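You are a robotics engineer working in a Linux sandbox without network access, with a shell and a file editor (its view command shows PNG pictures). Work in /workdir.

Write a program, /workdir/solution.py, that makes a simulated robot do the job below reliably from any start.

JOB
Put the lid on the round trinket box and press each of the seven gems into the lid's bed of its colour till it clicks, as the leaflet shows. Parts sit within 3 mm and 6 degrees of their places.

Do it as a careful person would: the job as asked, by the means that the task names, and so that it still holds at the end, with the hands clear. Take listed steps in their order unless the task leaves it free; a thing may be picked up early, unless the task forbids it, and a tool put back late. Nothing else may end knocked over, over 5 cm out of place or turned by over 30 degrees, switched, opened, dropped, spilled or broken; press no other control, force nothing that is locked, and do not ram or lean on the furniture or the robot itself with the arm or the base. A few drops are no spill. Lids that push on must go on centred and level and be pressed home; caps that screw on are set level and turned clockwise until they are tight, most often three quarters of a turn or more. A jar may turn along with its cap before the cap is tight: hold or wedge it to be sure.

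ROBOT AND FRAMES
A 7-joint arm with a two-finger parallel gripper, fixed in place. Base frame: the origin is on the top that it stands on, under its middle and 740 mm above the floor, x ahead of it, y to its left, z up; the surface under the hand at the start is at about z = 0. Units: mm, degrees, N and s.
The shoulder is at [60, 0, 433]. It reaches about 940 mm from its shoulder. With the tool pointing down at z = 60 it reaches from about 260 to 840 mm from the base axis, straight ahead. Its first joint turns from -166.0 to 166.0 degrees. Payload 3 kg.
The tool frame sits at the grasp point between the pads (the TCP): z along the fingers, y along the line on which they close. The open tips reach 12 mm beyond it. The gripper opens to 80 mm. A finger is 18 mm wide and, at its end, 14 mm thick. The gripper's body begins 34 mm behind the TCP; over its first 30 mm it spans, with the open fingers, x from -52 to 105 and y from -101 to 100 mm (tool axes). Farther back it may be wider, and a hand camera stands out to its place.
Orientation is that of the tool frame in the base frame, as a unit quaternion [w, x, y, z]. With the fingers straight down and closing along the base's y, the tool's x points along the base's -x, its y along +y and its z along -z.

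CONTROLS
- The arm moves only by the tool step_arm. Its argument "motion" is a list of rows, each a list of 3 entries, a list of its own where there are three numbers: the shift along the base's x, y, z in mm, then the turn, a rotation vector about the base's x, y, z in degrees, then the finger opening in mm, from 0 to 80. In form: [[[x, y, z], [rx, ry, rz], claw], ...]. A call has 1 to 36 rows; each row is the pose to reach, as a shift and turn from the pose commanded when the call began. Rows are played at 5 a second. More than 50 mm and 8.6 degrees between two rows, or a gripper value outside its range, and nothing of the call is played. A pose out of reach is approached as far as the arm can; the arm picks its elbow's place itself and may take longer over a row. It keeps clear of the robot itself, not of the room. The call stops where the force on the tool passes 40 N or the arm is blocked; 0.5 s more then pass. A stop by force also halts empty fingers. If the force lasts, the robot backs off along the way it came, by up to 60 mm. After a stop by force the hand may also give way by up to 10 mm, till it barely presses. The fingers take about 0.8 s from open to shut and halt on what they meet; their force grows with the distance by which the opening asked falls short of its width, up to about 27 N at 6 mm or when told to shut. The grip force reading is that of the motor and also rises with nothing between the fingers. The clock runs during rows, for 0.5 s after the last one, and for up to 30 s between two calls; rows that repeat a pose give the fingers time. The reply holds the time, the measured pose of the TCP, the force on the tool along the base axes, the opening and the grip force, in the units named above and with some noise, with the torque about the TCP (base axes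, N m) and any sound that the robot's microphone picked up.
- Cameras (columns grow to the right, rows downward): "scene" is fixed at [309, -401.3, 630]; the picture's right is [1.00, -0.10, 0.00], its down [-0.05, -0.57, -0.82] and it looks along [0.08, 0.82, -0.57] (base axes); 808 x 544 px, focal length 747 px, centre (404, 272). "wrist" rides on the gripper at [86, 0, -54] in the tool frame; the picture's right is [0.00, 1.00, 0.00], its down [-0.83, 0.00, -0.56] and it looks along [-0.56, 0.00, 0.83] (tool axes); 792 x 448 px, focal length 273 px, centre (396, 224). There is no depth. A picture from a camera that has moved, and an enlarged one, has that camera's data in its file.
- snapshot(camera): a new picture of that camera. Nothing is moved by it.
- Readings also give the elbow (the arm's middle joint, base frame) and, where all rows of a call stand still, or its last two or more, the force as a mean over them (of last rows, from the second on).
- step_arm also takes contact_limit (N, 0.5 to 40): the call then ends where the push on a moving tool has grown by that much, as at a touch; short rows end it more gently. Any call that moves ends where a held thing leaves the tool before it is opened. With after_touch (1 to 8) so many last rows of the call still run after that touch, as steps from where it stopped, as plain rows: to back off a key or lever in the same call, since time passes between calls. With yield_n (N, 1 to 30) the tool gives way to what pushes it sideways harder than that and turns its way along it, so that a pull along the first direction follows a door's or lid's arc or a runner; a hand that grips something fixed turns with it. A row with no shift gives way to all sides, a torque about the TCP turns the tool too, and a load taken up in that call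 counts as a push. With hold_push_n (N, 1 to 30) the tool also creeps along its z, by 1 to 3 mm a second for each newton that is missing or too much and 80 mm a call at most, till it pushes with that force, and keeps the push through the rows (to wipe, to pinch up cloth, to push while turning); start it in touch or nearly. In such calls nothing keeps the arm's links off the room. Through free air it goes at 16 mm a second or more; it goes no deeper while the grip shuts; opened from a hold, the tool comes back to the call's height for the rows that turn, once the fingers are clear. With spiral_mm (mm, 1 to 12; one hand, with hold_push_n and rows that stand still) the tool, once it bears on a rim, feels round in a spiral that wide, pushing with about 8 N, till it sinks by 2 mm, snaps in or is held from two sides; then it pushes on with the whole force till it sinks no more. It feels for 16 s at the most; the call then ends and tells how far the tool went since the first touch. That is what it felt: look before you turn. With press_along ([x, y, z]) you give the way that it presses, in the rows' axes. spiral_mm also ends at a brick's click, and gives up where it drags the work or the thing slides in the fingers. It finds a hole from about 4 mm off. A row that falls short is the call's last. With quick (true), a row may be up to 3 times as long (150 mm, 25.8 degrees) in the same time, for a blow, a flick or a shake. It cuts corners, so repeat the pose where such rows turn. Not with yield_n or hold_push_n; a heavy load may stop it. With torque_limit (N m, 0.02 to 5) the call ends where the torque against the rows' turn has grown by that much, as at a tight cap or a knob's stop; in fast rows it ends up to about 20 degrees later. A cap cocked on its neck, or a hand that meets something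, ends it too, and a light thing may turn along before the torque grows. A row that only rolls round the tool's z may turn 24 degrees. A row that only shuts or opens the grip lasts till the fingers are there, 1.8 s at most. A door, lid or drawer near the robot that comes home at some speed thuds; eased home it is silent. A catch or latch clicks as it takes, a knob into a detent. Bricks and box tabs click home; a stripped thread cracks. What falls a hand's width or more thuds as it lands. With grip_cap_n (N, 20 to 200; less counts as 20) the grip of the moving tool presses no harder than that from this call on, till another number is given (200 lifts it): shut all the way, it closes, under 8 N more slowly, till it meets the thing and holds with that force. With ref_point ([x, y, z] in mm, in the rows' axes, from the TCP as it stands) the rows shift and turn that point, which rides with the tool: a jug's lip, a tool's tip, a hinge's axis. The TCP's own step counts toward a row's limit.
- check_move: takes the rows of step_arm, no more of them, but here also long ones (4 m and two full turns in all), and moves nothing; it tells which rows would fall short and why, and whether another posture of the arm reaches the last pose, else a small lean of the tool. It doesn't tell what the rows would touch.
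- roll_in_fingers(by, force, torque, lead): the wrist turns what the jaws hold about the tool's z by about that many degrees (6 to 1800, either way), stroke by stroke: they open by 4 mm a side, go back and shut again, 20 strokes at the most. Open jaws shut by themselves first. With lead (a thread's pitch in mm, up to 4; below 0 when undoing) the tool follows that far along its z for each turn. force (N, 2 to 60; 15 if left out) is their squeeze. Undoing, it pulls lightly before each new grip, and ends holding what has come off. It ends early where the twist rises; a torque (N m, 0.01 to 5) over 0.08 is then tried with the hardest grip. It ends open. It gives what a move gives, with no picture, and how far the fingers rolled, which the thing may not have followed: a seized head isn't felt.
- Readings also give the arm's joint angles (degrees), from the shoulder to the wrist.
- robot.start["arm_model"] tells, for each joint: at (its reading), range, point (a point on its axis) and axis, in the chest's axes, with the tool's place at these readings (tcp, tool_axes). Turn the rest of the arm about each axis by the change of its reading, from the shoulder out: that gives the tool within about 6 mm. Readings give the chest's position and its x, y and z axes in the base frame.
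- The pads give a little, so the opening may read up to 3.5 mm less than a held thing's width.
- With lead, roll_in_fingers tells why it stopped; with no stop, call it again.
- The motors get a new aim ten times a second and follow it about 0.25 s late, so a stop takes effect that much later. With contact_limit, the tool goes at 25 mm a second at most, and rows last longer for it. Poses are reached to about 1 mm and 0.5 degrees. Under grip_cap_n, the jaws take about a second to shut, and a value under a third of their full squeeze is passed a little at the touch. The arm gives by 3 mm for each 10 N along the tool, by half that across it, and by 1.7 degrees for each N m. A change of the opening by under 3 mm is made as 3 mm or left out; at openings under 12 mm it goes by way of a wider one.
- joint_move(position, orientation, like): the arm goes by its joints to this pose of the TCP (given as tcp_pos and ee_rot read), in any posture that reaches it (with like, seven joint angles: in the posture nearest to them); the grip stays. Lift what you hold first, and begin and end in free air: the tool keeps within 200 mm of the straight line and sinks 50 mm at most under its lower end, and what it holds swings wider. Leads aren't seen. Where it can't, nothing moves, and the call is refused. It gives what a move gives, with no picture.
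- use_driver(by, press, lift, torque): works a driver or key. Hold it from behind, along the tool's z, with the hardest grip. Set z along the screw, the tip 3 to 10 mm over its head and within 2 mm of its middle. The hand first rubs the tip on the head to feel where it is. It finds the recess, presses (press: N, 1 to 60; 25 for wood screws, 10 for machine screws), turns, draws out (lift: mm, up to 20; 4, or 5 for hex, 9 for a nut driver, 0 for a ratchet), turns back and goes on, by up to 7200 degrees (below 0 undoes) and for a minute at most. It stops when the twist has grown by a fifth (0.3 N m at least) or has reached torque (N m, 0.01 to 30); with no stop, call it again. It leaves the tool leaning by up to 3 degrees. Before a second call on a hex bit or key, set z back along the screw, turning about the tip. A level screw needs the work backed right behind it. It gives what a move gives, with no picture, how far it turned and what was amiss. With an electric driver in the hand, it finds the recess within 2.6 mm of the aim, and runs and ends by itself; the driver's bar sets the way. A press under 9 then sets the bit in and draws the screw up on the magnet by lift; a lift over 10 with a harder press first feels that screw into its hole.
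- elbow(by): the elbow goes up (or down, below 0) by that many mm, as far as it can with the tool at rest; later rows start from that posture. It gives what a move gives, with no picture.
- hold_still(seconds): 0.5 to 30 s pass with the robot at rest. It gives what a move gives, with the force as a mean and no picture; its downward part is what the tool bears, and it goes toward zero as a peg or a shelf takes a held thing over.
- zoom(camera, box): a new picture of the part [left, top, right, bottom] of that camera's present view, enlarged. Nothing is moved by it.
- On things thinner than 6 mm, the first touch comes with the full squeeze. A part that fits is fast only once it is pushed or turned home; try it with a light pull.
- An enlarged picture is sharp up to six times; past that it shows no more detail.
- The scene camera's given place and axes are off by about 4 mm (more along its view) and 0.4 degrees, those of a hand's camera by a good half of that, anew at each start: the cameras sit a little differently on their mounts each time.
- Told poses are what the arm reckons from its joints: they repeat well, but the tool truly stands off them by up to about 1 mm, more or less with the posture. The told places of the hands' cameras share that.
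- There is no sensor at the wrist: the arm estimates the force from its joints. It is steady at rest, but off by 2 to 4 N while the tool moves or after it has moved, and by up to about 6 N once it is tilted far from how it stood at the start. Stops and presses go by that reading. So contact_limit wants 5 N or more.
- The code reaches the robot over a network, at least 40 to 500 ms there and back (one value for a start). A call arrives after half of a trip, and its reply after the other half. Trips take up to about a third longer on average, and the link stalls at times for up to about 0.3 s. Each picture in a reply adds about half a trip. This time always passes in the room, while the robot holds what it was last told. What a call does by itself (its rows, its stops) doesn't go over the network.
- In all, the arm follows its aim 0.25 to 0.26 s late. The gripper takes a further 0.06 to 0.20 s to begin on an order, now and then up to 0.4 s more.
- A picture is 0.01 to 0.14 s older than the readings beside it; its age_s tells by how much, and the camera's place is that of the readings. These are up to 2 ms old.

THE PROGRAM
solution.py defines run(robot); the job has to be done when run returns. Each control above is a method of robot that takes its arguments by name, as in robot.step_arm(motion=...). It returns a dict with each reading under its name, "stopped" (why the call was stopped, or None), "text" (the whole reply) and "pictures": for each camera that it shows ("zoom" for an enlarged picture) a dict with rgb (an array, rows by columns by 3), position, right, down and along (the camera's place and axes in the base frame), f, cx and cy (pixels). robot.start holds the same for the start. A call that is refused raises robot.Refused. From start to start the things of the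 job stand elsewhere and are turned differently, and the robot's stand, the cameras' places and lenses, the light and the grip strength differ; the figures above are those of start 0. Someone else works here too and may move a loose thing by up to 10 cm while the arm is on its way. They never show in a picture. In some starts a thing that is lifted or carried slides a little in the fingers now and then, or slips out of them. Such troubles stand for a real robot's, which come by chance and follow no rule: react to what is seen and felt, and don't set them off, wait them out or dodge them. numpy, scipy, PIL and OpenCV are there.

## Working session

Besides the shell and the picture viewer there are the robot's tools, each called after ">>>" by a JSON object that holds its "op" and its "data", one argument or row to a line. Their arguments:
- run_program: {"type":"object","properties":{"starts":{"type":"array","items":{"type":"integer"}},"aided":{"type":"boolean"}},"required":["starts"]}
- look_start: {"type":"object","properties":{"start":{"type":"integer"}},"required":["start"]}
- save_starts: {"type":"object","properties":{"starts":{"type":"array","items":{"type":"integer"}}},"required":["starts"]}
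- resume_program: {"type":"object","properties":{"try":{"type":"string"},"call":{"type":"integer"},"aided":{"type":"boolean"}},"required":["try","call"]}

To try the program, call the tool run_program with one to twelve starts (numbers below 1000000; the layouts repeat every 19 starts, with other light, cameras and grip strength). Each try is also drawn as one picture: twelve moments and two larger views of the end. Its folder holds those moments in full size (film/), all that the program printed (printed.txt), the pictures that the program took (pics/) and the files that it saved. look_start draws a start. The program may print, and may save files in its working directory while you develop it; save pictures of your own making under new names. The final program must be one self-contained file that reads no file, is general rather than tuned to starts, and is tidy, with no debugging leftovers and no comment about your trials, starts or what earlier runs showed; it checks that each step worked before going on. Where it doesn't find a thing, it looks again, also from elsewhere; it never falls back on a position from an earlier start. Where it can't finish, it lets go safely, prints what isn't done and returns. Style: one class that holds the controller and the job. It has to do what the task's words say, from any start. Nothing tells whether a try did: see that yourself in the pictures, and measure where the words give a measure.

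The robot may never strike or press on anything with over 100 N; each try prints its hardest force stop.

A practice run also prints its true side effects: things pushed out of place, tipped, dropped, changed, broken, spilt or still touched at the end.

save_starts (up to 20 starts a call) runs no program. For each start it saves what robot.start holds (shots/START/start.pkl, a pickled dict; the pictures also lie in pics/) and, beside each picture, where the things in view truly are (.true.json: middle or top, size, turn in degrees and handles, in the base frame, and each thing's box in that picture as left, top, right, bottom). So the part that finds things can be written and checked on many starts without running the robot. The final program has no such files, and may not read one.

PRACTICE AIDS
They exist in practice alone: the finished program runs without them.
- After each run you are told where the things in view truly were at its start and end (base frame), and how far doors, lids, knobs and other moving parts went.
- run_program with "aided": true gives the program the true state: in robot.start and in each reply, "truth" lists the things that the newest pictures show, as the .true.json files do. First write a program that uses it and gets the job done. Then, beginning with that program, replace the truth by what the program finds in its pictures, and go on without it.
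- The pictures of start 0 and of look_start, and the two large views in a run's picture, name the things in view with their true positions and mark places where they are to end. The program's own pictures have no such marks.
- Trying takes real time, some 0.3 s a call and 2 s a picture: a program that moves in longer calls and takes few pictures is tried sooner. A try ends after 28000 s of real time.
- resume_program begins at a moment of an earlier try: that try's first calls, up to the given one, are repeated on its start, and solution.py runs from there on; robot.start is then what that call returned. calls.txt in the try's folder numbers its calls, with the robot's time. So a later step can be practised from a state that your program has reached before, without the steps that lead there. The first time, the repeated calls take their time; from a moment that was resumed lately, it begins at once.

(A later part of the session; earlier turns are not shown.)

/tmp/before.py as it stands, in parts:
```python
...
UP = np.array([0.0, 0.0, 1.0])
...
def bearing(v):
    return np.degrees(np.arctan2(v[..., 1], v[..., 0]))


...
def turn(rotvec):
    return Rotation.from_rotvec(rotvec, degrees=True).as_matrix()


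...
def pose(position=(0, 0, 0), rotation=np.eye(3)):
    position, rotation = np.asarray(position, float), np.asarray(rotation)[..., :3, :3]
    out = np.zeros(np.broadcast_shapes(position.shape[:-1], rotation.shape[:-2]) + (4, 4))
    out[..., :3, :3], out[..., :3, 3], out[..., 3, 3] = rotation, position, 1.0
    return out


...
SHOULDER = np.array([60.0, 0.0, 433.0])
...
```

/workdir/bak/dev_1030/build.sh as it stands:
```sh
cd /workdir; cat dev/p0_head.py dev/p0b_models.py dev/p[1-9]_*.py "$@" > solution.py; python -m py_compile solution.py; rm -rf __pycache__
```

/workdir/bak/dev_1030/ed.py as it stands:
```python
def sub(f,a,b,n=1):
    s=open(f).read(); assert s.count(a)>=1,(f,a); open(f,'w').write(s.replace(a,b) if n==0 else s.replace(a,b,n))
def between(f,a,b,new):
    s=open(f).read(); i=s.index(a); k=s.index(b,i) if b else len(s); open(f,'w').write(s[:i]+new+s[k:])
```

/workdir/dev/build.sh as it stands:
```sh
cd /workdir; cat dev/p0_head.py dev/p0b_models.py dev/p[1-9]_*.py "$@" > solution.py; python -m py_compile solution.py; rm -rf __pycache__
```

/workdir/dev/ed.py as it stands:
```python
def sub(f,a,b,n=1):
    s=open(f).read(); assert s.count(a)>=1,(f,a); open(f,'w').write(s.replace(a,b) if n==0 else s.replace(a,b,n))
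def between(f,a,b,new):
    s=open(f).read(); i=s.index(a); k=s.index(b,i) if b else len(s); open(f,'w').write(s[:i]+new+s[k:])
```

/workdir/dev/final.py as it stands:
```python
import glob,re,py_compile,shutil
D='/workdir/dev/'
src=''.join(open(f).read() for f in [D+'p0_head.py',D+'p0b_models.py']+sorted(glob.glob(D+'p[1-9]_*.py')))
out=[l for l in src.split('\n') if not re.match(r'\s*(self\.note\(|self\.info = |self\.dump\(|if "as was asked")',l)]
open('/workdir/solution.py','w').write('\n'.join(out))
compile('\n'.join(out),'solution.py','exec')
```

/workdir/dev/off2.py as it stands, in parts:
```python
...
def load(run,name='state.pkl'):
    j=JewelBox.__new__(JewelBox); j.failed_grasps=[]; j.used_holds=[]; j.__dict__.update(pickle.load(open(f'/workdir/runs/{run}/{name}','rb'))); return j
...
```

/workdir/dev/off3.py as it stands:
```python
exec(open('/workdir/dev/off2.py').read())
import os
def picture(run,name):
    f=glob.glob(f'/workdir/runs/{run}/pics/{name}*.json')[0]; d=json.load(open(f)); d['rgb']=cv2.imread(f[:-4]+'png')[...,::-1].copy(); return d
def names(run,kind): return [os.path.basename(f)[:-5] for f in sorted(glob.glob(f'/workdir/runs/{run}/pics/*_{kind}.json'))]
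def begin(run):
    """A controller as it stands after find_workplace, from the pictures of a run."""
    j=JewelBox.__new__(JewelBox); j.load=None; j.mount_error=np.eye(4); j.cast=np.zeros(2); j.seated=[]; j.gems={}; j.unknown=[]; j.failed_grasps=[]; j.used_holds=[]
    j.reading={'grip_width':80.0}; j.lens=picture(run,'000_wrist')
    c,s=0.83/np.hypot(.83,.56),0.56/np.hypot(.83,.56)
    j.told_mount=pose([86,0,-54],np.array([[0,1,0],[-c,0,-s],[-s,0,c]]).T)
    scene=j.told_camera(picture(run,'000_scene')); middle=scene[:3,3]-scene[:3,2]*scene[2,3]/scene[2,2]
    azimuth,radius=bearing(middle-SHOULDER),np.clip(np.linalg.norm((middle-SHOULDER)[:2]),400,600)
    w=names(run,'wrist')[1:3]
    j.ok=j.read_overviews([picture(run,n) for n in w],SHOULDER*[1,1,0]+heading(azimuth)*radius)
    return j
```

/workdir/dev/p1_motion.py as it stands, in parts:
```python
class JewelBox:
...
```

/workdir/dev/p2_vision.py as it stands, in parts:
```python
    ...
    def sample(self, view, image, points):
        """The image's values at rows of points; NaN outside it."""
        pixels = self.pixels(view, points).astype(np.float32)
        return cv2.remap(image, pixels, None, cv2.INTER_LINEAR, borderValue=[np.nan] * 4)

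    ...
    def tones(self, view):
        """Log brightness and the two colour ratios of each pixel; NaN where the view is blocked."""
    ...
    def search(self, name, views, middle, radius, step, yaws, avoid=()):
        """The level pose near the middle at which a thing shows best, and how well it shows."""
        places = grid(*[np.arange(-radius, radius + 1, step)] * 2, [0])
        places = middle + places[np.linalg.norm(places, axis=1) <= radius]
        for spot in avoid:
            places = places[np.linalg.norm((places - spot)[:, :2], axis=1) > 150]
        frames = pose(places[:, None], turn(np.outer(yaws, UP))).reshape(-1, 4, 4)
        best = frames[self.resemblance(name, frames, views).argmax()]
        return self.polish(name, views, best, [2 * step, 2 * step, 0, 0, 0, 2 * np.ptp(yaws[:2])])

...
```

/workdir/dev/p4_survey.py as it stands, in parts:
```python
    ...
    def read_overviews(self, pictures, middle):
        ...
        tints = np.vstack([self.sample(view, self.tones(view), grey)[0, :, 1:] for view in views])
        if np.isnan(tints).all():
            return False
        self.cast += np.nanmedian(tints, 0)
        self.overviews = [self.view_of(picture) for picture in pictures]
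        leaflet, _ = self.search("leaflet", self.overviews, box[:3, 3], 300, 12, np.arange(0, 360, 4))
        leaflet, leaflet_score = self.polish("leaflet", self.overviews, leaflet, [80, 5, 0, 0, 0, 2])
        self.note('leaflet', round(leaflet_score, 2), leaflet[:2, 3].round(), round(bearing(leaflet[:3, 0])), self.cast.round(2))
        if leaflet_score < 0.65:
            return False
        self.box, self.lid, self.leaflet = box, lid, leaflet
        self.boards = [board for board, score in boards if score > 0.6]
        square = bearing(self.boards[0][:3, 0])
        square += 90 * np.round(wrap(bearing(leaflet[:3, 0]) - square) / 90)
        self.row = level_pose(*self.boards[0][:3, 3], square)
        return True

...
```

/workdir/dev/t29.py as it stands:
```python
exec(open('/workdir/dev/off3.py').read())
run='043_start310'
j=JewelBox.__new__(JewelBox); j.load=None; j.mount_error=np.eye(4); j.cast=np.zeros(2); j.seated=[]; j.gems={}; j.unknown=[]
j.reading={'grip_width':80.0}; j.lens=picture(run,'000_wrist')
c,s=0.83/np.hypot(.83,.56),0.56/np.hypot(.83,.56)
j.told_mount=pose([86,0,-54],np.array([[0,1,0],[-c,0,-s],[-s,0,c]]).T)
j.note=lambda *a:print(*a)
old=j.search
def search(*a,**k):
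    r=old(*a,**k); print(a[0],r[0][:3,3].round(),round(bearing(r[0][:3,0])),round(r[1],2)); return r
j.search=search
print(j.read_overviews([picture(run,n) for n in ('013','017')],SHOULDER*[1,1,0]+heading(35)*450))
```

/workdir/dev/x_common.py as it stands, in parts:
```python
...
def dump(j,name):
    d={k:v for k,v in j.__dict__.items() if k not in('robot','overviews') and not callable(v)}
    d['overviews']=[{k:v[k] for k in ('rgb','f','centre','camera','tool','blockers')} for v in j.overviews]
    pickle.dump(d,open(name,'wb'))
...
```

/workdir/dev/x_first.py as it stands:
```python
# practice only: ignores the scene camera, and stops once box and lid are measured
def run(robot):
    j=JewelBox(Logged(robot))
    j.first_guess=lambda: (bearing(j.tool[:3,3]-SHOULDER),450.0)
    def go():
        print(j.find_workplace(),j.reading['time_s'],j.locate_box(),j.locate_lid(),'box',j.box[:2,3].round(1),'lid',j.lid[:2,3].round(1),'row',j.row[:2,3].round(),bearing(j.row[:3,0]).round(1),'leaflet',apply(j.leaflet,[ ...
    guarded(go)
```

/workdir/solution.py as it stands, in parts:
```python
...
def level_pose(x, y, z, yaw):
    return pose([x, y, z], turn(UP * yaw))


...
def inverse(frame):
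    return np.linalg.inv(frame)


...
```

```bash
cd /workdir && grep -n "self.search(" dev/p*.py; grep -n "LOOKS" -A22 dev/p0b_models.py | head -50; sed -n 1,14p dev/p2_vision.py; grep -n "self.row\b" dev/p*.py
```

```text
dev/p4_survey.py:8:        box, box_score = self.search("box", views, middle, 330, 5, [0])
dev/p4_survey.py:10:        lid, lid_score = self.search("lid", views, lid_level, 350, 7, np.arange(0, 360, 12))
dev/p4_survey.py:14:            boards.append(self.search("board", views, box[:3, 3], 330, 7, np.arange(0, 180, 5), taken))
dev/p4_survey.py:25:        leaflet, _ = self.search("leaflet", self.overviews, box[:3, 3], 300, 12, np.arange(0, 360, 4))
dev/p4_survey.py:62:            guess, _ = self.search("box", [view], self.box[:3, 3], 20, 2, [0])
dev/p4_survey.py:84:                self.box = self.search("box", views, self.box[:3, 3], 160, 4, [0])[0] if views else self.box
dev/p4_survey.py:104:                found = [self.search("lid", views, middle * [1, 1, 0] + UP * z, 160, 6, np.arange(0, 360, 10))
dev/p4_survey.py:150:                better, score = self.search("board", views, board[:3, 3], 8, 2, yaws)
112:LOOKS = {
113-    "box": [("white", ring(62, BOX_HEIGHT, 16), 0.5), ("pink", np.vstack([ring(18, 6, 6), ring(4, 6, 2)]), 0.5)],
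114-    "lid": [("white", np.vstack([ring(45, 0, 6), ring(62, 0, 6, 30)]), 0.3)]
115-           + [(name, apply(bed, [[0, 0 if name == "pink" else 2, 2]]), 0.1) for name, bed in BEDS.items()],
116-    "board": [("grey", board_border(-5, BOARD[2]), 0.6), ("wood", board_border(3, BOARD[2]), 0.4)],
117-    "leaflet": [("paper", leaflet_points(np.linspace(-203, 203, 9), [7, 60, 130]), 0.6),
118-                ("wood", leaflet_points(np.linspace(-203, 203, 9), [-7]), 0.25),
119-                ("wood", leaflet_points([-218, 218], [10, 50, 90]), 0.15)]}
120-
121-
122-def attitudes(count):
123-    """Rotations spread evenly: so many ways for the z axis, each with 36 turns about it."""
124-    k = grid(np.arange(count), np.arange(36))
125-    angles = np.c_[137.508 * k[:, 0], np.degrees(np.arccos(1 - 2 * k[:, 0] / (count - 1))), 10 * k[:, 1]]
126-    return Rotation.from_euler("ZYZ", angles, degrees=True).as_matrix()
127-
128-
129-ATTITUDES = attitudes(360)
130-
131-
132-def shape_of(colour):
133-    return ROUND if colour == "pink" else DROP
134-

    # ---------------------------------------------------------------- reading pictures

    @staticmethod
    def pixels(view, points):
        local = (points - view["camera"][:3, 3]) @ view["camera"][:3, :3]
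        return local[..., :2] / np.maximum(local[..., 2:], 1.0) * view["f"] + view["centre"]

    @staticmethod
    def rays(view, pixels):
        local = np.c_[(pixels - view["centre"]) / view["f"], np.ones(len(pixels))]
        return unit(local @ view["camera"][:3, :3].T)

    def sample(self, view, image, points):
dev/p1_motion.py:14:        self.box = self.lid = self.leaflet = self.row = self.box_home = None
dev/p4_survey.py:34:        self.row = level_pose(*self.boards[0][:3, 3], square)
dev/p4_survey.py:100:        afield = apply(self.row, [(-390, -10, 0), (-200, -170, 0), (0, -100, 0)])
dev/p5_lid.py:50:        return level_pose(*self.box[:2, 3], LID_SEATED, bearing(self.row[:3, 0]))
dev/p6_gems.py:6:        places = [near, self.row[:3, 3], self.box[:3, 3]] + list(apply(self.row, [
dev/p6_gems.py:218:        spots = apply(self.row, grid(np.arange(-340, 111, 15), np.arange(-210, -139, 10), [0]))
dev/p6_gems.py:339:        near, pressed, self.used_holds = self.row[:3, 3], False, []
```

```bash
cd /workdir && cat > dev/t30.py <<'E'
import sys
exec(open('/workdir/dev/off3.py').read())
JewelBox.note=lambda j,*a:None
from multiprocessing import Pool
runs=[os.path.basename(r) for r in sorted(glob.glob('/workdir/runs/03[5-8]_*')+glob.glob('/workdir/runs/040_*')) if len(names(os.path.basename(r),'wrist'))>=3]
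def f(run):
    try:
        j=begin(run)
    except Exception as e: return run,str(e)
    return run,(np.r_[j.box[:2,3],j.lid[:2,3],j.row[:2,3],bearing(j.row[:3,0]),j.leaflet[:2,3],bearing(j.leaflet[:3,0]),len(j.boards)] if j.ok else None)
with Pool(os.cpu_count()) as p: res=dict(p.map(f,runs))
pickle.dump(res,open(sys.argv[1],'wb')); print(len(res),[k for k,v in res.items() if not isinstance(v,np.ndarray)])
E
nproc; time python dev/t30.py /tmp/before.pkl; python - <<'E'
import sys; sys.path.insert(0,'dev')
from ed import *
sub('dev/p2_vision.py','''        """The level pose near the middle at which a thing shows best, and how well it shows."""
''','''        """The level pose near the middle, and in view, at which a thing shows best, and how well it shows."""
''')
sub('dev/p2_vision.py','''        frames = pose(places[:, None], turn(np.outer(yaws, UP))).reshape(-1, 4, 4)
        best =''','''        shown = np.isfinite([self.sample(view, self.tones(view), places[None])[0, :, 0] for view in views]).any(0)
        places = places[shown] if shown.any() else places
        frames = pose(places[:, None], turn(np.outer(yaws, UP))).reshape(-1, 4, 4)
        best =''')
E
python dev/t29.py; python dev/t30.py /tmp/after.pkl; python - <<'E'
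import pickle,numpy as np
a,b=[pickle.load(open(f'/tmp/{n}.pkl','rb')) for n in ('before','after')]
for k in a:
    if isinstance(a[k],np.ndarray) and isinstance(b[k],np.ndarray):
        d=np.abs(a[k]-b[k])
        if d.max()>0.5: print(k,d.round(1))
E
```

```text
2
34 ['038_start200']
box [505.  90.   0.] 0 0.93
lid [304. 104.  24.] -9 0.86
board [300. 105.   0.] 171 0.84
board [690.  99.   0.] 180 0.83
overview 0.93 0.86 [np.float64(0.83), np.float64(0.84)] [ 0.02 -0.04]
leaflet [459. 248.   0.] -1 0.92
leaflet 0.92 [459. 248.] -1 [ 0.01 -0.05]
True
34 ['038_start200']
real	1m4.329s
user	1m52.402s
sys	0m2.471s
```

```bash
cd /workdir && python - <<'E'
import sys; sys.path.insert(0,'dev')
from ed import *
sub('dev/x_first.py',"    j.first_guess=lambda: (bearing(j.tool[:3,3]-SHOULDER),450.0)\n","    old=j.likely_places; j.likely_places=lambda: old()[-7:]\n")
E
sh dev/build.sh dev/x_common.py dev/x_first.py
```

```text
(no output)
```

>>> {"op": "run_program", "data": {
  "starts": [12,46,310,121,339,303,330,19],
  "aided": true
}}

```text
start 12: the program ran to its end; ended at 132 s after 64 calls; force stops 0; side effects: none; picture: runs/044_start12/film.png
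truly, at the start (base frame, mm): round trinket box middle [448.0, 182.0, 25.0], turned 3.0 degrees; trinket box lid middle [223.0, 141.0, 26.0], turned 18.0 degrees; red teardrop gem middle [691.0, 61.0, 14.0], turned -20.0 degrees; orange teardrop gem middle [603.0, 103.0, 14.0], turned -177.0 degrees; yellow teardrop gem middle [632.0, 236.0, 14.0], turned -14.0 degrees; green teardrop gem middle [644.0, 188.0, 14.0], turned -12.0 degrees; blue teardrop gem middle [622.0, 51.0, 8.0], turned 114.0 degrees; purple teardrop gem middle [586.0, 166.0, 14.0], turned -158.0 degrees; round pink gem middle [733.0, 110.0, 11.0], turned 85.0 degrees
truly, at the end (base frame, mm): round trinket box middle [448.0, 182.0, 25.0], turned 3.0 degrees; trinket box lid middle [223.0, 141.0, 26.0], turned 18.0 degrees; red teardrop gem middle [691.0, 61.0, 14.0], turned -20.0 degrees; orange teardrop gem middle [603.0, 103.0, 14.0], turned -177.0 degrees; yellow teardrop gem middle [632.0, 236.0, 14.0], turned -14.0 degrees; green teardrop gem middle [644.0, 188.0, 14.0], turned -12.0 degrees; blue teardrop gem middle [622.0, 51.0, 8.0], turned 114.0 degrees; purple teardrop gem middle [586.0, 166.0, 14.0], turned -158.0 degrees; round pink gem middle [733.0, 110.0, 11.0], turned 85.0 degrees; lid board middle [223.0, 141.0, 3.0], turned 18.0 degrees; jewelled box leaflet middle [450.0, 407.0, 133.0], turned -4.0 degrees; gem board middle [645.0, 150.0, 3.0], turned 0.0 degrees
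True 44.9 True True box [448.  182.2] lid [223.3 141.3] row [642. 148.] -0.1 leaflet [448. 385. 133.] -3.1 2

start 46: the program ran to its end; ended at 72 s after 33 calls; force stops 0; side effects: none; picture: runs/044_start46/film.png
truly, at the start (base frame, mm): round trinket box middle [360.0, -263.0, 25.0], turned -43.0 degrees; trinket box lid middle [202.0, -133.0, 26.0], turned -49.0 degrees; red teardrop gem middle [544.0, -376.0, 14.0], turned 0.0 degrees; orange teardrop gem middle [463.0, -413.0, 14.0], turned -37.0 degrees; yellow teardrop gem middle [485.0, -507.0, 14.0], turned 49.0 degrees; green teardrop gem middle [607.0, -396.0, 11.0], turned -24.0 degrees; blue teardrop gem middle [500.0, -403.0, 14.0], turned -45.0 degrees; purple teardrop gem middle [538.0, -438.0, 14.0], turned 165.0 degrees; round pink gem middle [426.0, -445.0, 14.0], turned -115.0 degrees; lid board middle [202.0, -133.0, 3.0], turned -49.0 degrees
truly, at the end (base frame, mm): round trinket box middle [360.0, -263.0, 25.0], turned -43.0 degrees; trinket box lid middle [202.0, -133.0, 26.0], turned -49.0 degrees; red teardrop gem middle [544.0, -376.0, 14.0], turned 0.0 degrees; orange teardrop gem middle [463.0, -413.0, 14.0], turned -37.0 degrees; yellow teardrop gem middle [485.0, -507.0, 14.0], turned 49.0 degrees; green teardrop gem middle [607.0, -396.0, 11.0], turned -24.0 degrees; blue teardrop gem middle [500.0, -403.0, 14.0], turned -45.0 degrees; purple teardrop gem middle [538.0, -438.0, 14.0], turned 165.0 degrees; round pink gem middle [426.0, -445.0, 14.0], turned -115.0 degrees; lid board middle [202.0, -133.0, 3.0], turned -49.0 degrees; jewelled box leaflet middle [572.0, -133.0, 133.0], turned -52.0 degrees; gem board middle [491.0, -421.0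, 3.0], turned -45.0 degrees
True 45.0 True True box [ 360.  -262.8] lid [ 203. -133.] row [ 488. -419.] -45.0 leaflet [ 557. -143.  133.] -51.4 2

start 310: the program ran to its end; ended at 60 s after 24 calls; force stops 0; side effects: none; picture: runs/044_start310/film.png
truly, at the start (base frame, mm): round trinket box middle [505.0, 90.0, 25.0], turned 0.0 degrees; trinket box lid middle [303.0, 105.0, 26.0], turned -9.0 degrees; red teardrop gem middle [741.0, 9.0, 14.0], turned 51.0 degrees; orange teardrop gem middle [644.0, 100.0, 14.0], turned 60.0 degrees; yellow teardrop gem middle [767.0, 96.0, 14.0], turned -75.0 degrees; green teardrop gem middle [656.0, 196.0, 12.0], turned 158.0 degrees; blue teardrop gem middle [760.0, 143.0, 14.0], turned -50.0 degrees; purple teardrop gem middle [753.0, 211.0, 6.0], turned -11.0 degrees; round pink gem middle [606.0, 166.0, 10.0], turned -112.0 degrees; jewelled box leaflet middle [461.0, 347.0, 133.0], turned -2.0 degrees; lid board middle [303.0, 105.0, 3.0], turned -9.0 degrees
truly, at the end (base frame, mm): round trinket box middle [505.0, 90.0, 25.0], turned 0.0 degrees; trinket box lid middle [303.0, 105.0, 26.0], turned -9.0 degrees; red teardrop gem middle [741.0, 9.0, 14.0], turned 51.0 degrees; orange teardrop gem middle [644.0, 100.0, 14.0], turned 60.0 degrees; yellow teardrop gem middle [767.0, 96.0, 14.0], turned -75.0 degrees; green teardrop gem middle [656.0, 196.0, 12.0], turned 158.0 degrees; blue teardrop gem middle [760.0, 143.0, 14.0], turned -50.0 degrees; purple teardrop gem middle [753.0, 211.0, 6.0], turned -11.0 degrees; round pink gem middle [606.0, 166.0, 10.0], turned -112.0 degrees; lid board middle [303.0, 105.0, 3.0], turned -9.0 degrees; jewelled box leaflet middle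 [461.0, 347.0, 133.0], turned -2.0 degrees; gem board middle [695.0, 100.0, 3.0], turned 0.0 degrees
True 32.2 True True box [505.1  90.1] lid [303. 105.] row [710. 108.] -0.9 leaflet [461. 328. 133.] -1.5 2

start 121: the program ran to its end; ended at 50 s after 24 calls; force stops 0; side effects: none; picture: runs/044_start121/film.png
truly, at the start (base frame, mm): round trinket box middle [90.0, -505.0, 25.0], turned -90.0 degrees; trinket box lid middle [87.0, -295.0, 26.0], turned -93.0 degrees; red teardrop gem middle [196.0, -683.0, 12.0], turned -103.0 degrees; orange teardrop gem middle [61.0, -656.0, 14.0], turned -133.0 degrees; yellow teardrop gem middle [112.0, -774.0, 14.0], turned -6.0 degrees; green teardrop gem middle [42.0, -733.0, 14.0], turned 131.0 degrees; blue teardrop gem middle [155.0, -644.0, 14.0], turned -79.0 degrees; purple teardrop gem middle [185.0, -765.0, 14.0], turned -44.0 degrees; round pink gem middle [1.0, -744.0, 8.0], turned 63.0 degrees; jewelled box leaflet middle [348.0, -509.0, 133.0], turned -94.0 degrees
truly, at the end (base frame, mm): round trinket box middle [90.0, -505.0, 25.0], turned -90.0 degrees; trinket box lid middle [87.0, -295.0, 26.0], turned -93.0 degrees; red teardrop gem middle [196.0, -683.0, 12.0], turned -103.0 degrees; orange teardrop gem middle [61.0, -656.0, 14.0], turned -133.0 degrees; yellow teardrop gem middle [112.0, -774.0, 14.0], turned -6.0 degrees; green teardrop gem middle [42.0, -733.0, 14.0], turned 131.0 degrees; blue teardrop gem middle [155.0, -644.0, 14.0], turned -79.0 degrees; purple teardrop gem middle [185.0, -765.0, 14.0], turned -44.0 degrees; round pink gem middle [1.0, -744.0, 8.0], turned 63.0 degrees; lid board middle [87.0, -295.0, 3.0], turned -93.0 degrees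; jewelled box leaflet middle [348.0, -509.0, 133.0], turned -94.0 degrees; gem board middle [100.0, -695.0, 3.0], turned -90.0 degrees
True 25.4 True True box [  90.4 -505. ] lid [  87.  -295.2] row [ 102. -696.] -89.3 leaflet [ 332. -510.  133.] -93.3 2

start 339: the program ran to its end; ended at 45 s after 23 calls; force stops 0; side effects: none; picture: runs/044_start339/film.png
truly, at the start (base frame, mm): round trinket box middle [190.0, -405.0, 25.0], turned -90.0 degrees; trinket box lid middle [200.0, -174.0, 26.0], turned -101.0 degrees; red teardrop gem middle [63.0, -686.0, 8.0], turned 143.0 degrees; orange teardrop gem middle [226.0, -595.0, 14.0], turned 156.0 degrees; yellow teardrop gem middle [169.0, -605.0, 14.0], turned -7.0 degrees; green teardrop gem middle [296.0, -542.0, 12.0], turned 53.0 degrees; blue teardrop gem middle [147.0, -641.0, 14.0], turned 92.0 degrees; purple teardrop gem middle [252.0, -674.0, 14.0], turned -58.0 degrees; round pink gem middle [299.0, -610.0, 10.0], turned -17.0 degrees
truly, at the end (base frame, mm): round trinket box middle [190.0, -405.0, 25.0], turned -90.0 degrees; trinket box lid middle [200.0, -174.0, 26.0], turned -101.0 degrees; red teardrop gem middle [63.0, -686.0, 8.0], turned 143.0 degrees; orange teardrop gem middle [226.0, -595.0, 14.0], turned 156.0 degrees; yellow teardrop gem middle [169.0, -605.0, 14.0], turned -7.0 degrees; green teardrop gem middle [296.0, -542.0, 12.0], turned 53.0 degrees; blue teardrop gem middle [147.0, -641.0, 14.0], turned 92.0 degrees; purple teardrop gem middle [252.0, -674.0, 14.0], turned -58.0 degrees; round pink gem middle [299.0, -610.0, 10.0], turned -17.0 degrees; lid board middle [200.0, -174.0, 3.0], turned -101.0 degrees; jewelled box leaflet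 middle [467.0, -441.0, 133.0], turned -90.0 degrees; gem board middle [200.0, -595.0, 3.0], turned -90.0 degrees
True 11.5 True True box [ 189.7 -405. ] lid [ 199.7 -174.2] row [ 202. -596.] -89.9 leaflet [ 454. -442.  133.] -89.4 2

start 303: the program ran to its end; ended at 47 s after 23 calls; force stops 0; side effects: none; picture: runs/044_start303/film.png
truly, at the start (base frame, mm): round trinket box middle [223.0, 491.0, 25.0], turned 45.0 degrees; trinket box lid middle [46.0, 336.0, 26.0], turned 47.0 degrees; red teardrop gem middle [234.0, 611.0, 7.0], turned -18.0 degrees; orange teardrop gem middle [332.0, 582.0, 14.0], turned 128.0 degrees; yellow teardrop gem middle [419.0, 660.0, 14.0], turned -148.0 degrees; green teardrop gem middle [422.0, 600.0, 14.0], turned -142.0 degrees; blue teardrop gem middle [291.0, 612.0, 14.0], turned 179.0 degrees; purple teardrop gem middle [277.0, 716.0, 8.0], turned -150.0 degrees; round pink gem middle [383.0, 679.0, 14.0], turned 131.0 degrees
truly, at the end (base frame, mm): round trinket box middle [223.0, 491.0, 25.0], turned 45.0 degrees; trinket box lid middle [46.0, 336.0, 26.0], turned 47.0 degrees; red teardrop gem middle [234.0, 611.0, 7.0], turned -18.0 degrees; orange teardrop gem middle [332.0, 582.0, 14.0], turned 128.0 degrees; yellow teardrop gem middle [419.0, 660.0, 14.0], turned -148.0 degrees; green teardrop gem middle [422.0, 600.0, 14.0], turned -142.0 degrees; blue teardrop gem middle [291.0, 612.0, 14.0], turned 179.0 degrees; purple teardrop gem middle [277.0, 716.0, 8.0], turned -150.0 degrees; round pink gem middle [383.0, 679.0, 14.0], turned 131.0 degrees; lid board middle [46.0, 336.0, 3.0], turned 47.0 degrees; jewelled box leaflet middle [61.0, 714.0, 133.0], turned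 38.0 degrees
True 13.2 True True box [221.8 491. ] lid [ 45.6 335.2] row [348. 636.] 44.8 leaflet [ 68. 707. 133.] 38.2 2

start 330: the program ran to its end; ended at 52 s after 24 calls; force stops 0; side effects: none; picture: runs/044_start330/film.png
truly, at the start (base frame, mm): round trinket box middle [90.0, -505.0, 25.0], turned -90.0 degrees; trinket box lid middle [87.0, -295.0, 26.0], turned -93.0 degrees; red teardrop gem middle [196.0, -683.0, 12.0], turned -103.0 degrees; orange teardrop gem middle [61.0, -656.0, 14.0], turned -133.0 degrees; yellow teardrop gem middle [112.0, -774.0, 14.0], turned -6.0 degrees; green teardrop gem middle [42.0, -733.0, 14.0], turned 131.0 degrees; blue teardrop gem middle [155.0, -644.0, 14.0], turned -79.0 degrees; purple teardrop gem middle [185.0, -765.0, 14.0], turned -44.0 degrees; round pink gem middle [1.0, -744.0, 8.0], turned 63.0 degrees; jewelled box leaflet middle [348.0, -509.0, 133.0], turned -94.0 degrees; lid board middle [87.0, -295.0, 3.0], turned -93.0 degrees
truly, at the end (base frame, mm): round trinket box middle [90.0, -505.0, 25.0], turned -90.0 degrees; trinket box lid middle [87.0, -295.0, 26.0], turned -93.0 degrees; red teardrop gem middle [196.0, -683.0, 12.0], turned -103.0 degrees; orange teardrop gem middle [61.0, -656.0, 14.0], turned -133.0 degrees; yellow teardrop gem middle [112.0, -774.0, 14.0], turned -6.0 degrees; green teardrop gem middle [42.0, -733.0, 14.0], turned 131.0 degrees; blue teardrop gem middle [155.0, -644.0, 14.0], turned -79.0 degrees; purple teardrop gem middle [185.0, -765.0, 14.0], turned -44.0 degrees; round pink gem middle [1.0, -744.0, 8.0], turned 63.0 degrees; lid board middle [87.0, -295.0, 3.0], turned -93.0 degrees; jewelled box leaflet middle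 [348.0, -509.0, 133.0], turned -94.0 degrees; gem board middle [100.0, -695.0, 3.0], turned -90.0 degrees
True 26.1 True True box [  90.4 -505.2] lid [  87.  -295.4] row [ 100. -692.] -89.9 leaflet [ 331. -507.  133.] -93.5 2

start 19: the program ran to its end; ended at 42 s after 19 calls; force stops 0; side effects: none; picture: runs/044_start19/film.png
truly, at the start (base frame, mm): round trinket box middle [364.0, 350.0, 25.0], turned 45.0 degrees; trinket box lid middle [208.0, 197.0, 26.0], turned 50.0 degrees; red teardrop gem middle [375.0, 476.0, 9.0], turned 2.0 degrees; orange teardrop gem middle [554.0, 481.0, 14.0], turned 164.0 degrees; yellow teardrop gem middle [527.0, 528.0, 14.0], turned 165.0 degrees; green teardrop gem middle [440.0, 456.0, 14.0], turned 138.0 degrees; blue teardrop gem middle [543.0, 419.0, 14.0], turned -180.0 degrees; purple teardrop gem middle [386.0, 528.0, 8.0], turned 45.0 degrees; round pink gem middle [468.0, 612.0, 9.0], turned 42.0 degrees; jewelled box leaflet middle [149.0, 505.0, 133.0], turned 38.0 degrees; gem board middle [491.0, 492.0, 3.0], turned 45.0 degrees; lid board middle [208.0, 197.0, 3.0], turned 50.0 degrees
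truly, at the end (base frame, mm): round trinket box middle [364.0, 350.0, 25.0], turned 45.0 degrees; trinket box lid middle [208.0, 197.0, 26.0], turned 50.0 degrees; red teardrop gem middle [375.0, 476.0, 9.0], turned 2.0 degrees; orange teardrop gem middle [554.0, 481.0, 14.0], turned 164.0 degrees; yellow teardrop gem middle [527.0, 528.0, 14.0], turned 165.0 degrees; green teardrop gem middle [440.0, 456.0, 14.0], turned 138.0 degrees; blue teardrop gem middle [543.0, 419.0, 14.0], turned -180.0 degrees; purple teardrop gem middle [386.0, 528.0, 8.0], turned 45.0 degrees; round pink gem middle [468.0, 612.0, 9.0], turned 42.0 degrees; lid board middle [208.0, 197.0, 3.0], turned 50.0 degrees; jewelled box leaflet middle [149.0, 505.0, 133.0], turned 38.0 degrees; gem board middle [491.0, 492.0, 3.0], turned 45.0 degrees
True 15.7 True True box [364. 350.] lid [208.9 197.1] row [488. 491.] 44.9 leaflet [161. 491. 133.] 38.5 2
```

```bash
cd /workdir && cut -c1-200 runs/044_start12/notes.txt; cut -c1-200 runs/043_start12/notes.txt
```

```text
[11 #6] overview 0.2 0.53 [np.float64(0.52), np.float64(0.66)] [0.03 0.07] | F [-2, 0, -1] w 79.9  
[26 #11] overview 0.14 0.13 [np.float64(0.49), np.float64(0.48)] [0.03 0.07] | F [-2, 1, -1] w 79.9  
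[45 #17] overview 0.98 0.8 [np.float64(0.81), np.float64(0.85)] [0.03 0.07] | F [0, 0, -2] w 79.9  
[45 #17] leaflet 0.95 [444. 306.] -3 [0.02 0.06] | F [0, 0, -2] w 79.9  
[68 #31] measure_box 0.97 [448.  182.2   0. ] [ 1.5  2.2 -4. ] | F [-1, -1, -1] w 79.9  
[77 #36] locate_lid None 0.1 [426.6 415.9  23.5] [424.3 413.6  33. ] 5.3 | F [0, 0, -2] w 79.9  
[77 #36] locate_lid [8, 8, 8, 6, 6, 8] 0.1 [429.9 409.8  21.8] [428.7 409.6  21.1] 9.7 | F [0, 0, -2] w 79.9  
[77 #36] locate_lid [20, 20, 25, 35, 35, 15] 0.12 [411.7 395.1   9.3] [412.1 394.2   8.8] 8.2 | F [0, 0, -2] w 79.9  
[99 #47] locate_lid None 0.09 [426.6 415.9  23.5] [425.5 414.8  31.5] 5.2 | F [-2, -1, -2] w 79.9  
[99 #47] locate_lid [8, 8, 8, 6, 6, 8] 0.09 [429.8 409.5  21.1] [429.2 408.8  22.1] 7.6 | F [-2, -1, -2] w 79.9  
[99 #47] locate_lid [20, 20, 25, 35, 35, 15] 0.15 [440.4 385.3  10.8] [439.7 384.5  13. ] 34.1 | F [-2, -1, -2] w 79.9  
[110 #53] locate_lid None 0.09 [426.6 415.9  23.5] [425.1 415.3  31.1] 3.4 | F [0, 1, -2] w 79.9  
[110 #53] locate_lid [8, 8, 8, 6, 6, 8] 0.09 [429.7 409.6  21.4] [429.9 409.4  21.5] 3.2 | F [0, 1, -2] w 79.9  
[110 #53] locate_lid [20, 20, 25, 35, 35, 15] 0.16 [440.4 385.1   9.8] [439.8 384.2  12.8] 34.9 | F [0, 1, -2] w 79.9  
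[132 #64] locate_lid None 0.89 [223.3 140.8  20.5] [223.3 141.3  24. ] 0.1 | F [0, 0, 0] w 79.9  
[12 #6] overview 0.27 0.53 [np.float64(0.52), np.float64(0.8)] [0.03 0.07] | F [-1, -2, -2] w 79.9  
[29 #12] overview 0.94 0.87 [np.float64(0.8), np.float64(0.89)] [0.03 0.07] | F [1, 1, -2] w 79.9  
[29 #12] leaflet 0.95 [445. 305.] -3 [0.02 0.06] | F [1, 1, -2] w 79.9  
[52 #26] measure_box 0.98 [448.  182.1   0. ] [ 1.7  2.2 -3.9] | F [0, 0, -1] w 79.9  
[61 #31] locate_lid None 0.89 [225.1 137.9  23.5] [223.1 141.3  23.9] 0.1 | F [0, 1, -1] w 79.9  
```

```bash
cd /workdir && python - <<'E'
import sys; sys.path.insert(0,'dev')
from ed import *
sub('dev/p4_survey.py','''        if leaflet_score < 0.65:
            return False
''','''        lid_is_drawn = (inverse(leaflet) @ lid)[1, 3] > 0
        if leaflet_score < 0.65 or lid_is_drawn:
            return False
''')
E
cat >> dev/t30.py <<'E'
print(sorted(round(float((inverse(level_pose(v[7],v[8],0,v[9]))@np.r_[v[2],v[3],0,1])[1])) for v in res.values() if isinstance(v,np.ndarray)))
E
python dev/t30.py /tmp/after.pkl; python dev/final.py; awk 'length>120' solution.py; grep -n "note\|info\|dump\|desc" solution.py; wc -l solution.py; cp solution.py bak/final_v4.py; rm -rf bak/dev_1130; cp -r dev bak/dev_1130
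```

```text
34 ['038_start200']
[-194, -193, -191, -191, -190, -189, -188, -183, -183, -182, -180, -178, -174, -172, -172, -170, -170, -170, -169, -168, -162, -154, -154, -150, -146, -146, -145, -142, -141, -133, -133, -128, -125]
1654 solution.py
```

```bash
cd /workdir && sed -n 1,260p solution.py
```

```text
"""Put the lid on the trinket box and press the seven gems into their beds.

Poses are 4 x 4 matrices in the base frame; lengths are in mm and angles in degrees.
"""
import itertools
from functools import partial

import cv2
import numpy as np
from scipy.spatial import ConvexHull
from scipy.spatial.transform import Rotation

UP = np.array([0.0, 0.0, 1.0])


def unit(v):
    v = np.asarray(v, float)
    return v / np.maximum(np.linalg.norm(v, axis=-1, keepdims=True), 1e-9)


def dot(a, b):
    return (a * b).sum(-1)


def wrap(angle):
    return (angle + 180.0) % 360.0 - 180.0


def bearing(v):
    return np.degrees(np.arctan2(v[..., 1], v[..., 0]))


def heading(angle):
    a = np.radians(angle)
    return np.stack([np.cos(a), np.sin(a), np.zeros_like(a)], -1)


def angle_between(a, b):
    return np.degrees(np.arccos(np.clip(dot(unit(a), unit(b)), -1, 1)))


def turn(rotvec):
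    return Rotation.from_rotvec(rotvec, degrees=True).as_matrix()


def rotvec_of(matrix):
    return Rotation.from_matrix(matrix[..., :3, :3]).as_rotvec(degrees=True)


def swing(a, b):
    """Rotation vector of the shortest turn from direction a to direction b."""
    return unit(np.cross(a, b)) * angle_between(a, b)[..., None]


def pose(position=(0, 0, 0), rotation=np.eye(3)):
    position, rotation = np.asarray(position, float), np.asarray(rotation)[..., :3, :3]
    out = np.zeros(np.broadcast_shapes(position.shape[:-1], rotation.shape[:-2]) + (4, 4))
    out[..., :3, :3], out[..., :3, 3], out[..., 3, 3] = rotation, position, 1.0
    return out


def level_pose(x, y, z, yaw):
    return pose([x, y, z], turn(UP * yaw))


def shifted(frame, shift):
    return pose(frame[..., :3, 3] + shift, frame)


def nudged(frame, step):
    """The frame shifted by step[:3] and turned about its own origin by step[3:]."""
    return pose(frame[:3, 3] + step[:3], turn(step[3:]) @ frame[:3, :3])


def apply(frame, points):
    return np.asarray(points, float) @ np.swapaxes(frame[..., :3, :3], -1, -2) + (
        frame[..., None, :3, 3] if frame.ndim > 2 else frame[:3, 3])


def inverse(frame):
    return np.linalg.inv(frame)


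def tool_axes(yaw, pitch=0.0, roll=0.0):
    """Fingers down and the hand camera toward yaw; a positive pitch lifts the camera."""
    angles = np.stack(np.broadcast_arrays(yaw, -np.asarray(pitch), 180.0 + np.asarray(roll)), -1)
    return Rotation.from_euler("ZYX", angles, degrees=True).as_matrix()


def grid(*axes):
    return np.stack(np.meshgrid(*axes, indexing="ij"), -1).reshape(-1, len(axes)).astype(float)


def ring(radius, z, count, phase=0.0):
    return radius * heading(phase + np.arange(count) * 360.0 / count) + UP * z


def at_height(outline, z):
    return np.c_[outline[:, :2], np.full(len(outline), float(z))]


def along_edges(starts, ends, spacing):
    """Points spread along line segments, with the segments' directions."""
    counts = np.maximum(1, np.round(np.linalg.norm(ends - starts, axis=1) / spacing)).astype(int)
    index = np.repeat(np.arange(len(starts)), counts)
    share = np.concatenate([(np.arange(n) + 0.5) / n for n in counts])[:, None]
    return starts[index] + share * (ends - starts)[index], unit(ends - starts)[index]


def along_outline(outline, spacing):
    return along_edges(outline, np.roll(outline, -1, 0), spacing)


# The robot: shoulder axis, stand, and the hand as boxes (low corner, high corner) in the tool frame.
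SHOULDER = np.array([60.0, 0.0, 433.0])
UPPER_ARM, FOREARM, FOREARM_KINK, WRIST_LINK, TOOL_LENGTH = 326.6, 392.8, 12.1, 88.0, 207.0
BULGE_OFFSET, BULGE_RADIUS = 80.0, 80.0
STAND = np.array([[-200, -130, 70], [146, 214, 100]], float)
FINGERTIP, PAD_GIVE = 12.0, 1.0
PADS = pose(UP * (FINGERTIP - 3))
FINGER_BOXES = np.array([[[-9, 0, -6], [9, 14, FINGERTIP]], [[-10.5, 5, -34], [10.5, 27, -6]]], float)
BODY_BOXES = np.array([[[-32, -103, -126], [32, 103, -34]], [[68, -17, -80], [105, 17, -34]],
                       [[32, -10, -100], [90, 10, -60]], [[-52, -19, -105], [-32, 19, -41]],
                       [[-80, -80, -280], [80, 80, -105]]], float)
# The ways in which the hand may lean when it lets a gem go, as (pitch, roll).
LEANS = grid(np.arange(-20, 51, 5), np.arange(-12, 13, 6))


def hand_boxes(opening):
    """The four boxes of the fingers, then those of the hand's body."""
    right = FINGER_BOXES + [0, opening / 2, 0]
    return np.concatenate([right, np.sort(right * [1, -1, 1], axis=1), BODY_BOXES])


def gap_between(a, b):
    return np.linalg.norm((a - b)[:3, 3])


# Colours as (log red/green, log green/blue), with grey at the origin.
WOOD = np.array([0.19, 0.36])
HUES = {"red": 0, "orange": 52, "yellow": 82, "green": 141, "blue": -116, "purple": -55, "pink": -20}
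ORDER = ["yellow", "orange", "red", "purple", "blue", "green", "pink"]


def drop_outline(margin):
    """A teardrop seen from above: the middle of its round end at the origin, its tip along +y."""
    corners = np.vstack([ring(8.5, 0, 12, 150)[:9], [[2.05, 15.87, 0], [0, 17.95, 0], [-2.05, 15.87, 0]]])
    normals = unit(np.cross(np.roll(corners, -1, 0) - corners, UP))
    before = np.roll(normals, 1, 0)
    return corners + margin * (normals + before) / (1 + (normals * before).sum(1, keepdims=True))


def round_outline(margin):
    return ring(8.5 + margin, 0, 16)


def hold(closing, approach, point, depth, width, cost, sink=0.0):
    """A way to hold a thing: the tool's pose in its frame, with the fingertips so deep past a point."""
    axes = np.stack([np.cross(closing, approach), closing, approach], -1)
    return {"tool": pose(point + (depth - FINGERTIP) * approach, axes),
            "width": width, "cost": cost, "sink": sink, "seats": False}


def holds_all_round(closing, point, width, cost):
    """Holds on a gem's wall from all sides, or on its base and crown."""
    first = heading(0.0) if closing[2] else -UP
    return [hold(closing, turn(closing * lean) @ first, np.array(point), depth, width, cost + extra)
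            for lean in range(0, 360, 10) for depth, extra in ((4.0, 0), (2.0, 8))]


def seating_holds(closing):
    """Holds from straight above that leave the setting's foot free to enter its bed."""
    return [dict(hold(closing, -UP, UP * height, 0.0, GEM_WIDTH, extra), seats=True)
            for height, extra in ((6.0, 0), (7.5, 25))]


def low_holds(side):
    """Holds on the two ends of a teardrop that lies on a flat side, with the fingertips on the ground."""
    along = np.cross(side, UP) * -np.sign(side[0])
    return [hold(way * along, turn(unit(np.cross(UP, side)) * lean) @ side,
                 3.9 * along + (7.3 - 9 * abs(np.sin(np.radians(lean)))) * side + (6 - 0.2 * lean) * UP,
                 0.0, 24.8, 25, 1.4)
            for way in (1, -1) for lean in range(-20, 21, 5)]


def gem_shape(outline, middle, facets, sides, closings, more_holds):
    """A gem is a coloured stone on a gold setting; its frame lies in the setting's base."""
    setting = np.vstack([outline(-1.0), at_height(outline(0), 1.0), at_height(outline(0), GIRDLE)])
    stone = np.vstack([at_height(outline(-0.7), GIRDLE)] + facets)
    wall = along_outline(outline(0), 4)[0]
    holds = list(more_holds)
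    for way in (UP, -UP):
        holds += holds_all_round(way, (0, 0.4 * middle[1], GEM_HEIGHT / 2), GEM_HEIGHT, 5)
    for way in heading(closings):
        holds += seating_holds(way) + holds_all_round(way, (0, 0, 7), GEM_WIDTH, 0)
    return {"outline": outline, "middle": np.array(middle), "setting": setting, "stone": stone, "sides": sides,
            "holds": holds, "skin": np.vstack([setting, stone, at_height(wall, 1.0), at_height(wall, GIRDLE)])}


GIRDLE, GEM_HEIGHT, GEM_WIDTH = 11.0, 15.5, 16.5
FLAT_SIDES = heading(np.array([24.6, 155.4]))
DROP_FACETS = [scale * drop_outline(-0.7) + [0, 4.75 * (1 - scale), z]
               for scale, z in ((0.88, 13.65), (0.52, GEM_HEIGHT))]
END_HOLDS = ([h for side in FLAT_SIDES for h in low_holds(side)]
             + [h for way in heading(np.array([90.0, -90.0])) for h in holds_all_round(way, (0, 4.75, 7), 26.4, 25)])
DROP = gem_shape(drop_outline, (0, 4.75, 7.5), DROP_FACETS, FLAT_SIDES, np.array([15, -15, 165, -165]), END_HOLDS)
ROUND = gem_shape(round_outline, (0, 0, 7.5), [ring(7.05, 13.65, 8), ring(4.25, GEM_HEIGHT, 8)],
                  ring(1, 0, 72), np.arange(0.0, 360.0, 15.0), [])

# The lid's frame lies in the middle of its top face, with the red bed along +y.
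LID_RADIUS, LID_HEIGHT, LID_SEATED, LID_PLAY = 66.0, 17.5, 60.5, 1.0
KNOB_RADIUS, KNOB_HEIGHT = 14.0, 21.5
BED_RADIUS, BED_DEPTH, BED_PLAY = 47.0, 4.0, 0.4
BEDS = {name: level_pose(*(BED_RADIUS * heading(90.0 - 60 * i))[:2], -BED_DEPTH, 180.0 - 60 * i)
        for i, name in enumerate(["red", "orange", "yellow", "green", "blue", "purple"])}
BEDS["pink"] = pose(UP * (KNOB_HEIGHT - BED_DEPTH))
LID_HOLDS = [hold(way, turn(lean * way) @ -UP, (4.0 + lean / 6) * UP, 0.0, 2 * KNOB_RADIUS, lean / 6)
             for lean in (0, 12, 24) for way in ring(1, 0, 36)]
LID_BODY = np.vstack([ring(LID_RADIUS, z, 36) for z in (0, -LID_HEIGHT)])
BOX_RADII, BOX_HEIGHT = (57.65, 66.0), 50.0
BOARD = np.array([80.0, 90.0, 6.0])


def board_border(margin, z, spacing=30):
    corners = at_height((BOARD + margin) * [[1, 1, 0], [-1, 1, 0], [-1, -1, 0], [1, -1, 0]], z)
    return along_outline(corners, spacing)[0]


# The leaning leaflet's frame lies in the middle of its lower edge; these ways lead across it and up it.
LEAFLET_AXES = unit([[1, 0, 0], [0, 158, 265]])


def leaflet_points(across, up):
    return grid(across, up) @ LEAFLET_AXES


# Points on the things that the hand has to keep clear of.
ROBOT_POINTS = np.vstack([grid(np.linspace(*STAND[:, 0], 30), np.linspace(*STAND[:, 1], 30), STAND[:, 2])]
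                         + [ring(85, z, 24) + SHOULDER * [1, 1, 0] for z in range(110, 500, 25)])
BOX_POINTS = np.vstack([ring(BOX_RADII[1], z, 60) for z in (5, 20, 35, BOX_HEIGHT)]
                       + [ring(r, BOX_HEIGHT, 24) for r in (20, 45)])
LID_POINTS = np.vstack([ring(r, 0, int(r)) for r in (22, 33, 44, 55, LID_RADIUS)] + [ring(LID_RADIUS, -10, 60)]
                       + [ring(KNOB_RADIUS, z, 16) for z in (10, KNOB_HEIGHT)])
LEAFLET_POINTS = np.vstack([leaflet_points(np.linspace(-210, 210, 71), np.arange(0, 40, 6)),
                            leaflet_points(np.linspace(-210, 210, 29), np.linspace(45, 310, 19))])
LEAFLET_MARGINS = np.minimum(LEAFLET_POINTS[:, 2] / 16 - 1, 12)

# What each thing looks like from afar: (kind of surface, points in its frame, weight).
LOOKS = {
    "box": [("white", ring(62, BOX_HEIGHT, 16), 0.5), ("pink", np.vstack([ring(18, 6, 6), ring(4, 6, 2)]), 0.5)],
    "lid": [("white", np.vstack([ring(45, 0, 6), ring(62, 0, 6, 30)]), 0.3)]
           + [(name, apply(bed, [[0, 0 if name == "pink" else 2, 2]]), 0.1) for name, bed in BEDS.items()],
    "board": [("grey", board_border(-5, BOARD[2]), 0.6), ("wood", board_border(3, BOARD[2]), 0.4)],
    "leaflet": [("paper", leaflet_points(np.linspace(-203, 203, 9), [7, 60, 130]), 0.6),
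                ("wood", leaflet_points(np.linspace(-203, 203, 9), [-7]), 0.25),
                ("wood", leaflet_points([-218, 218], [10, 50, 90]), 0.15)]}


def attitudes(count):
    """Rotations spread evenly: so many ways for the z axis, each with 36 turns about it."""
```

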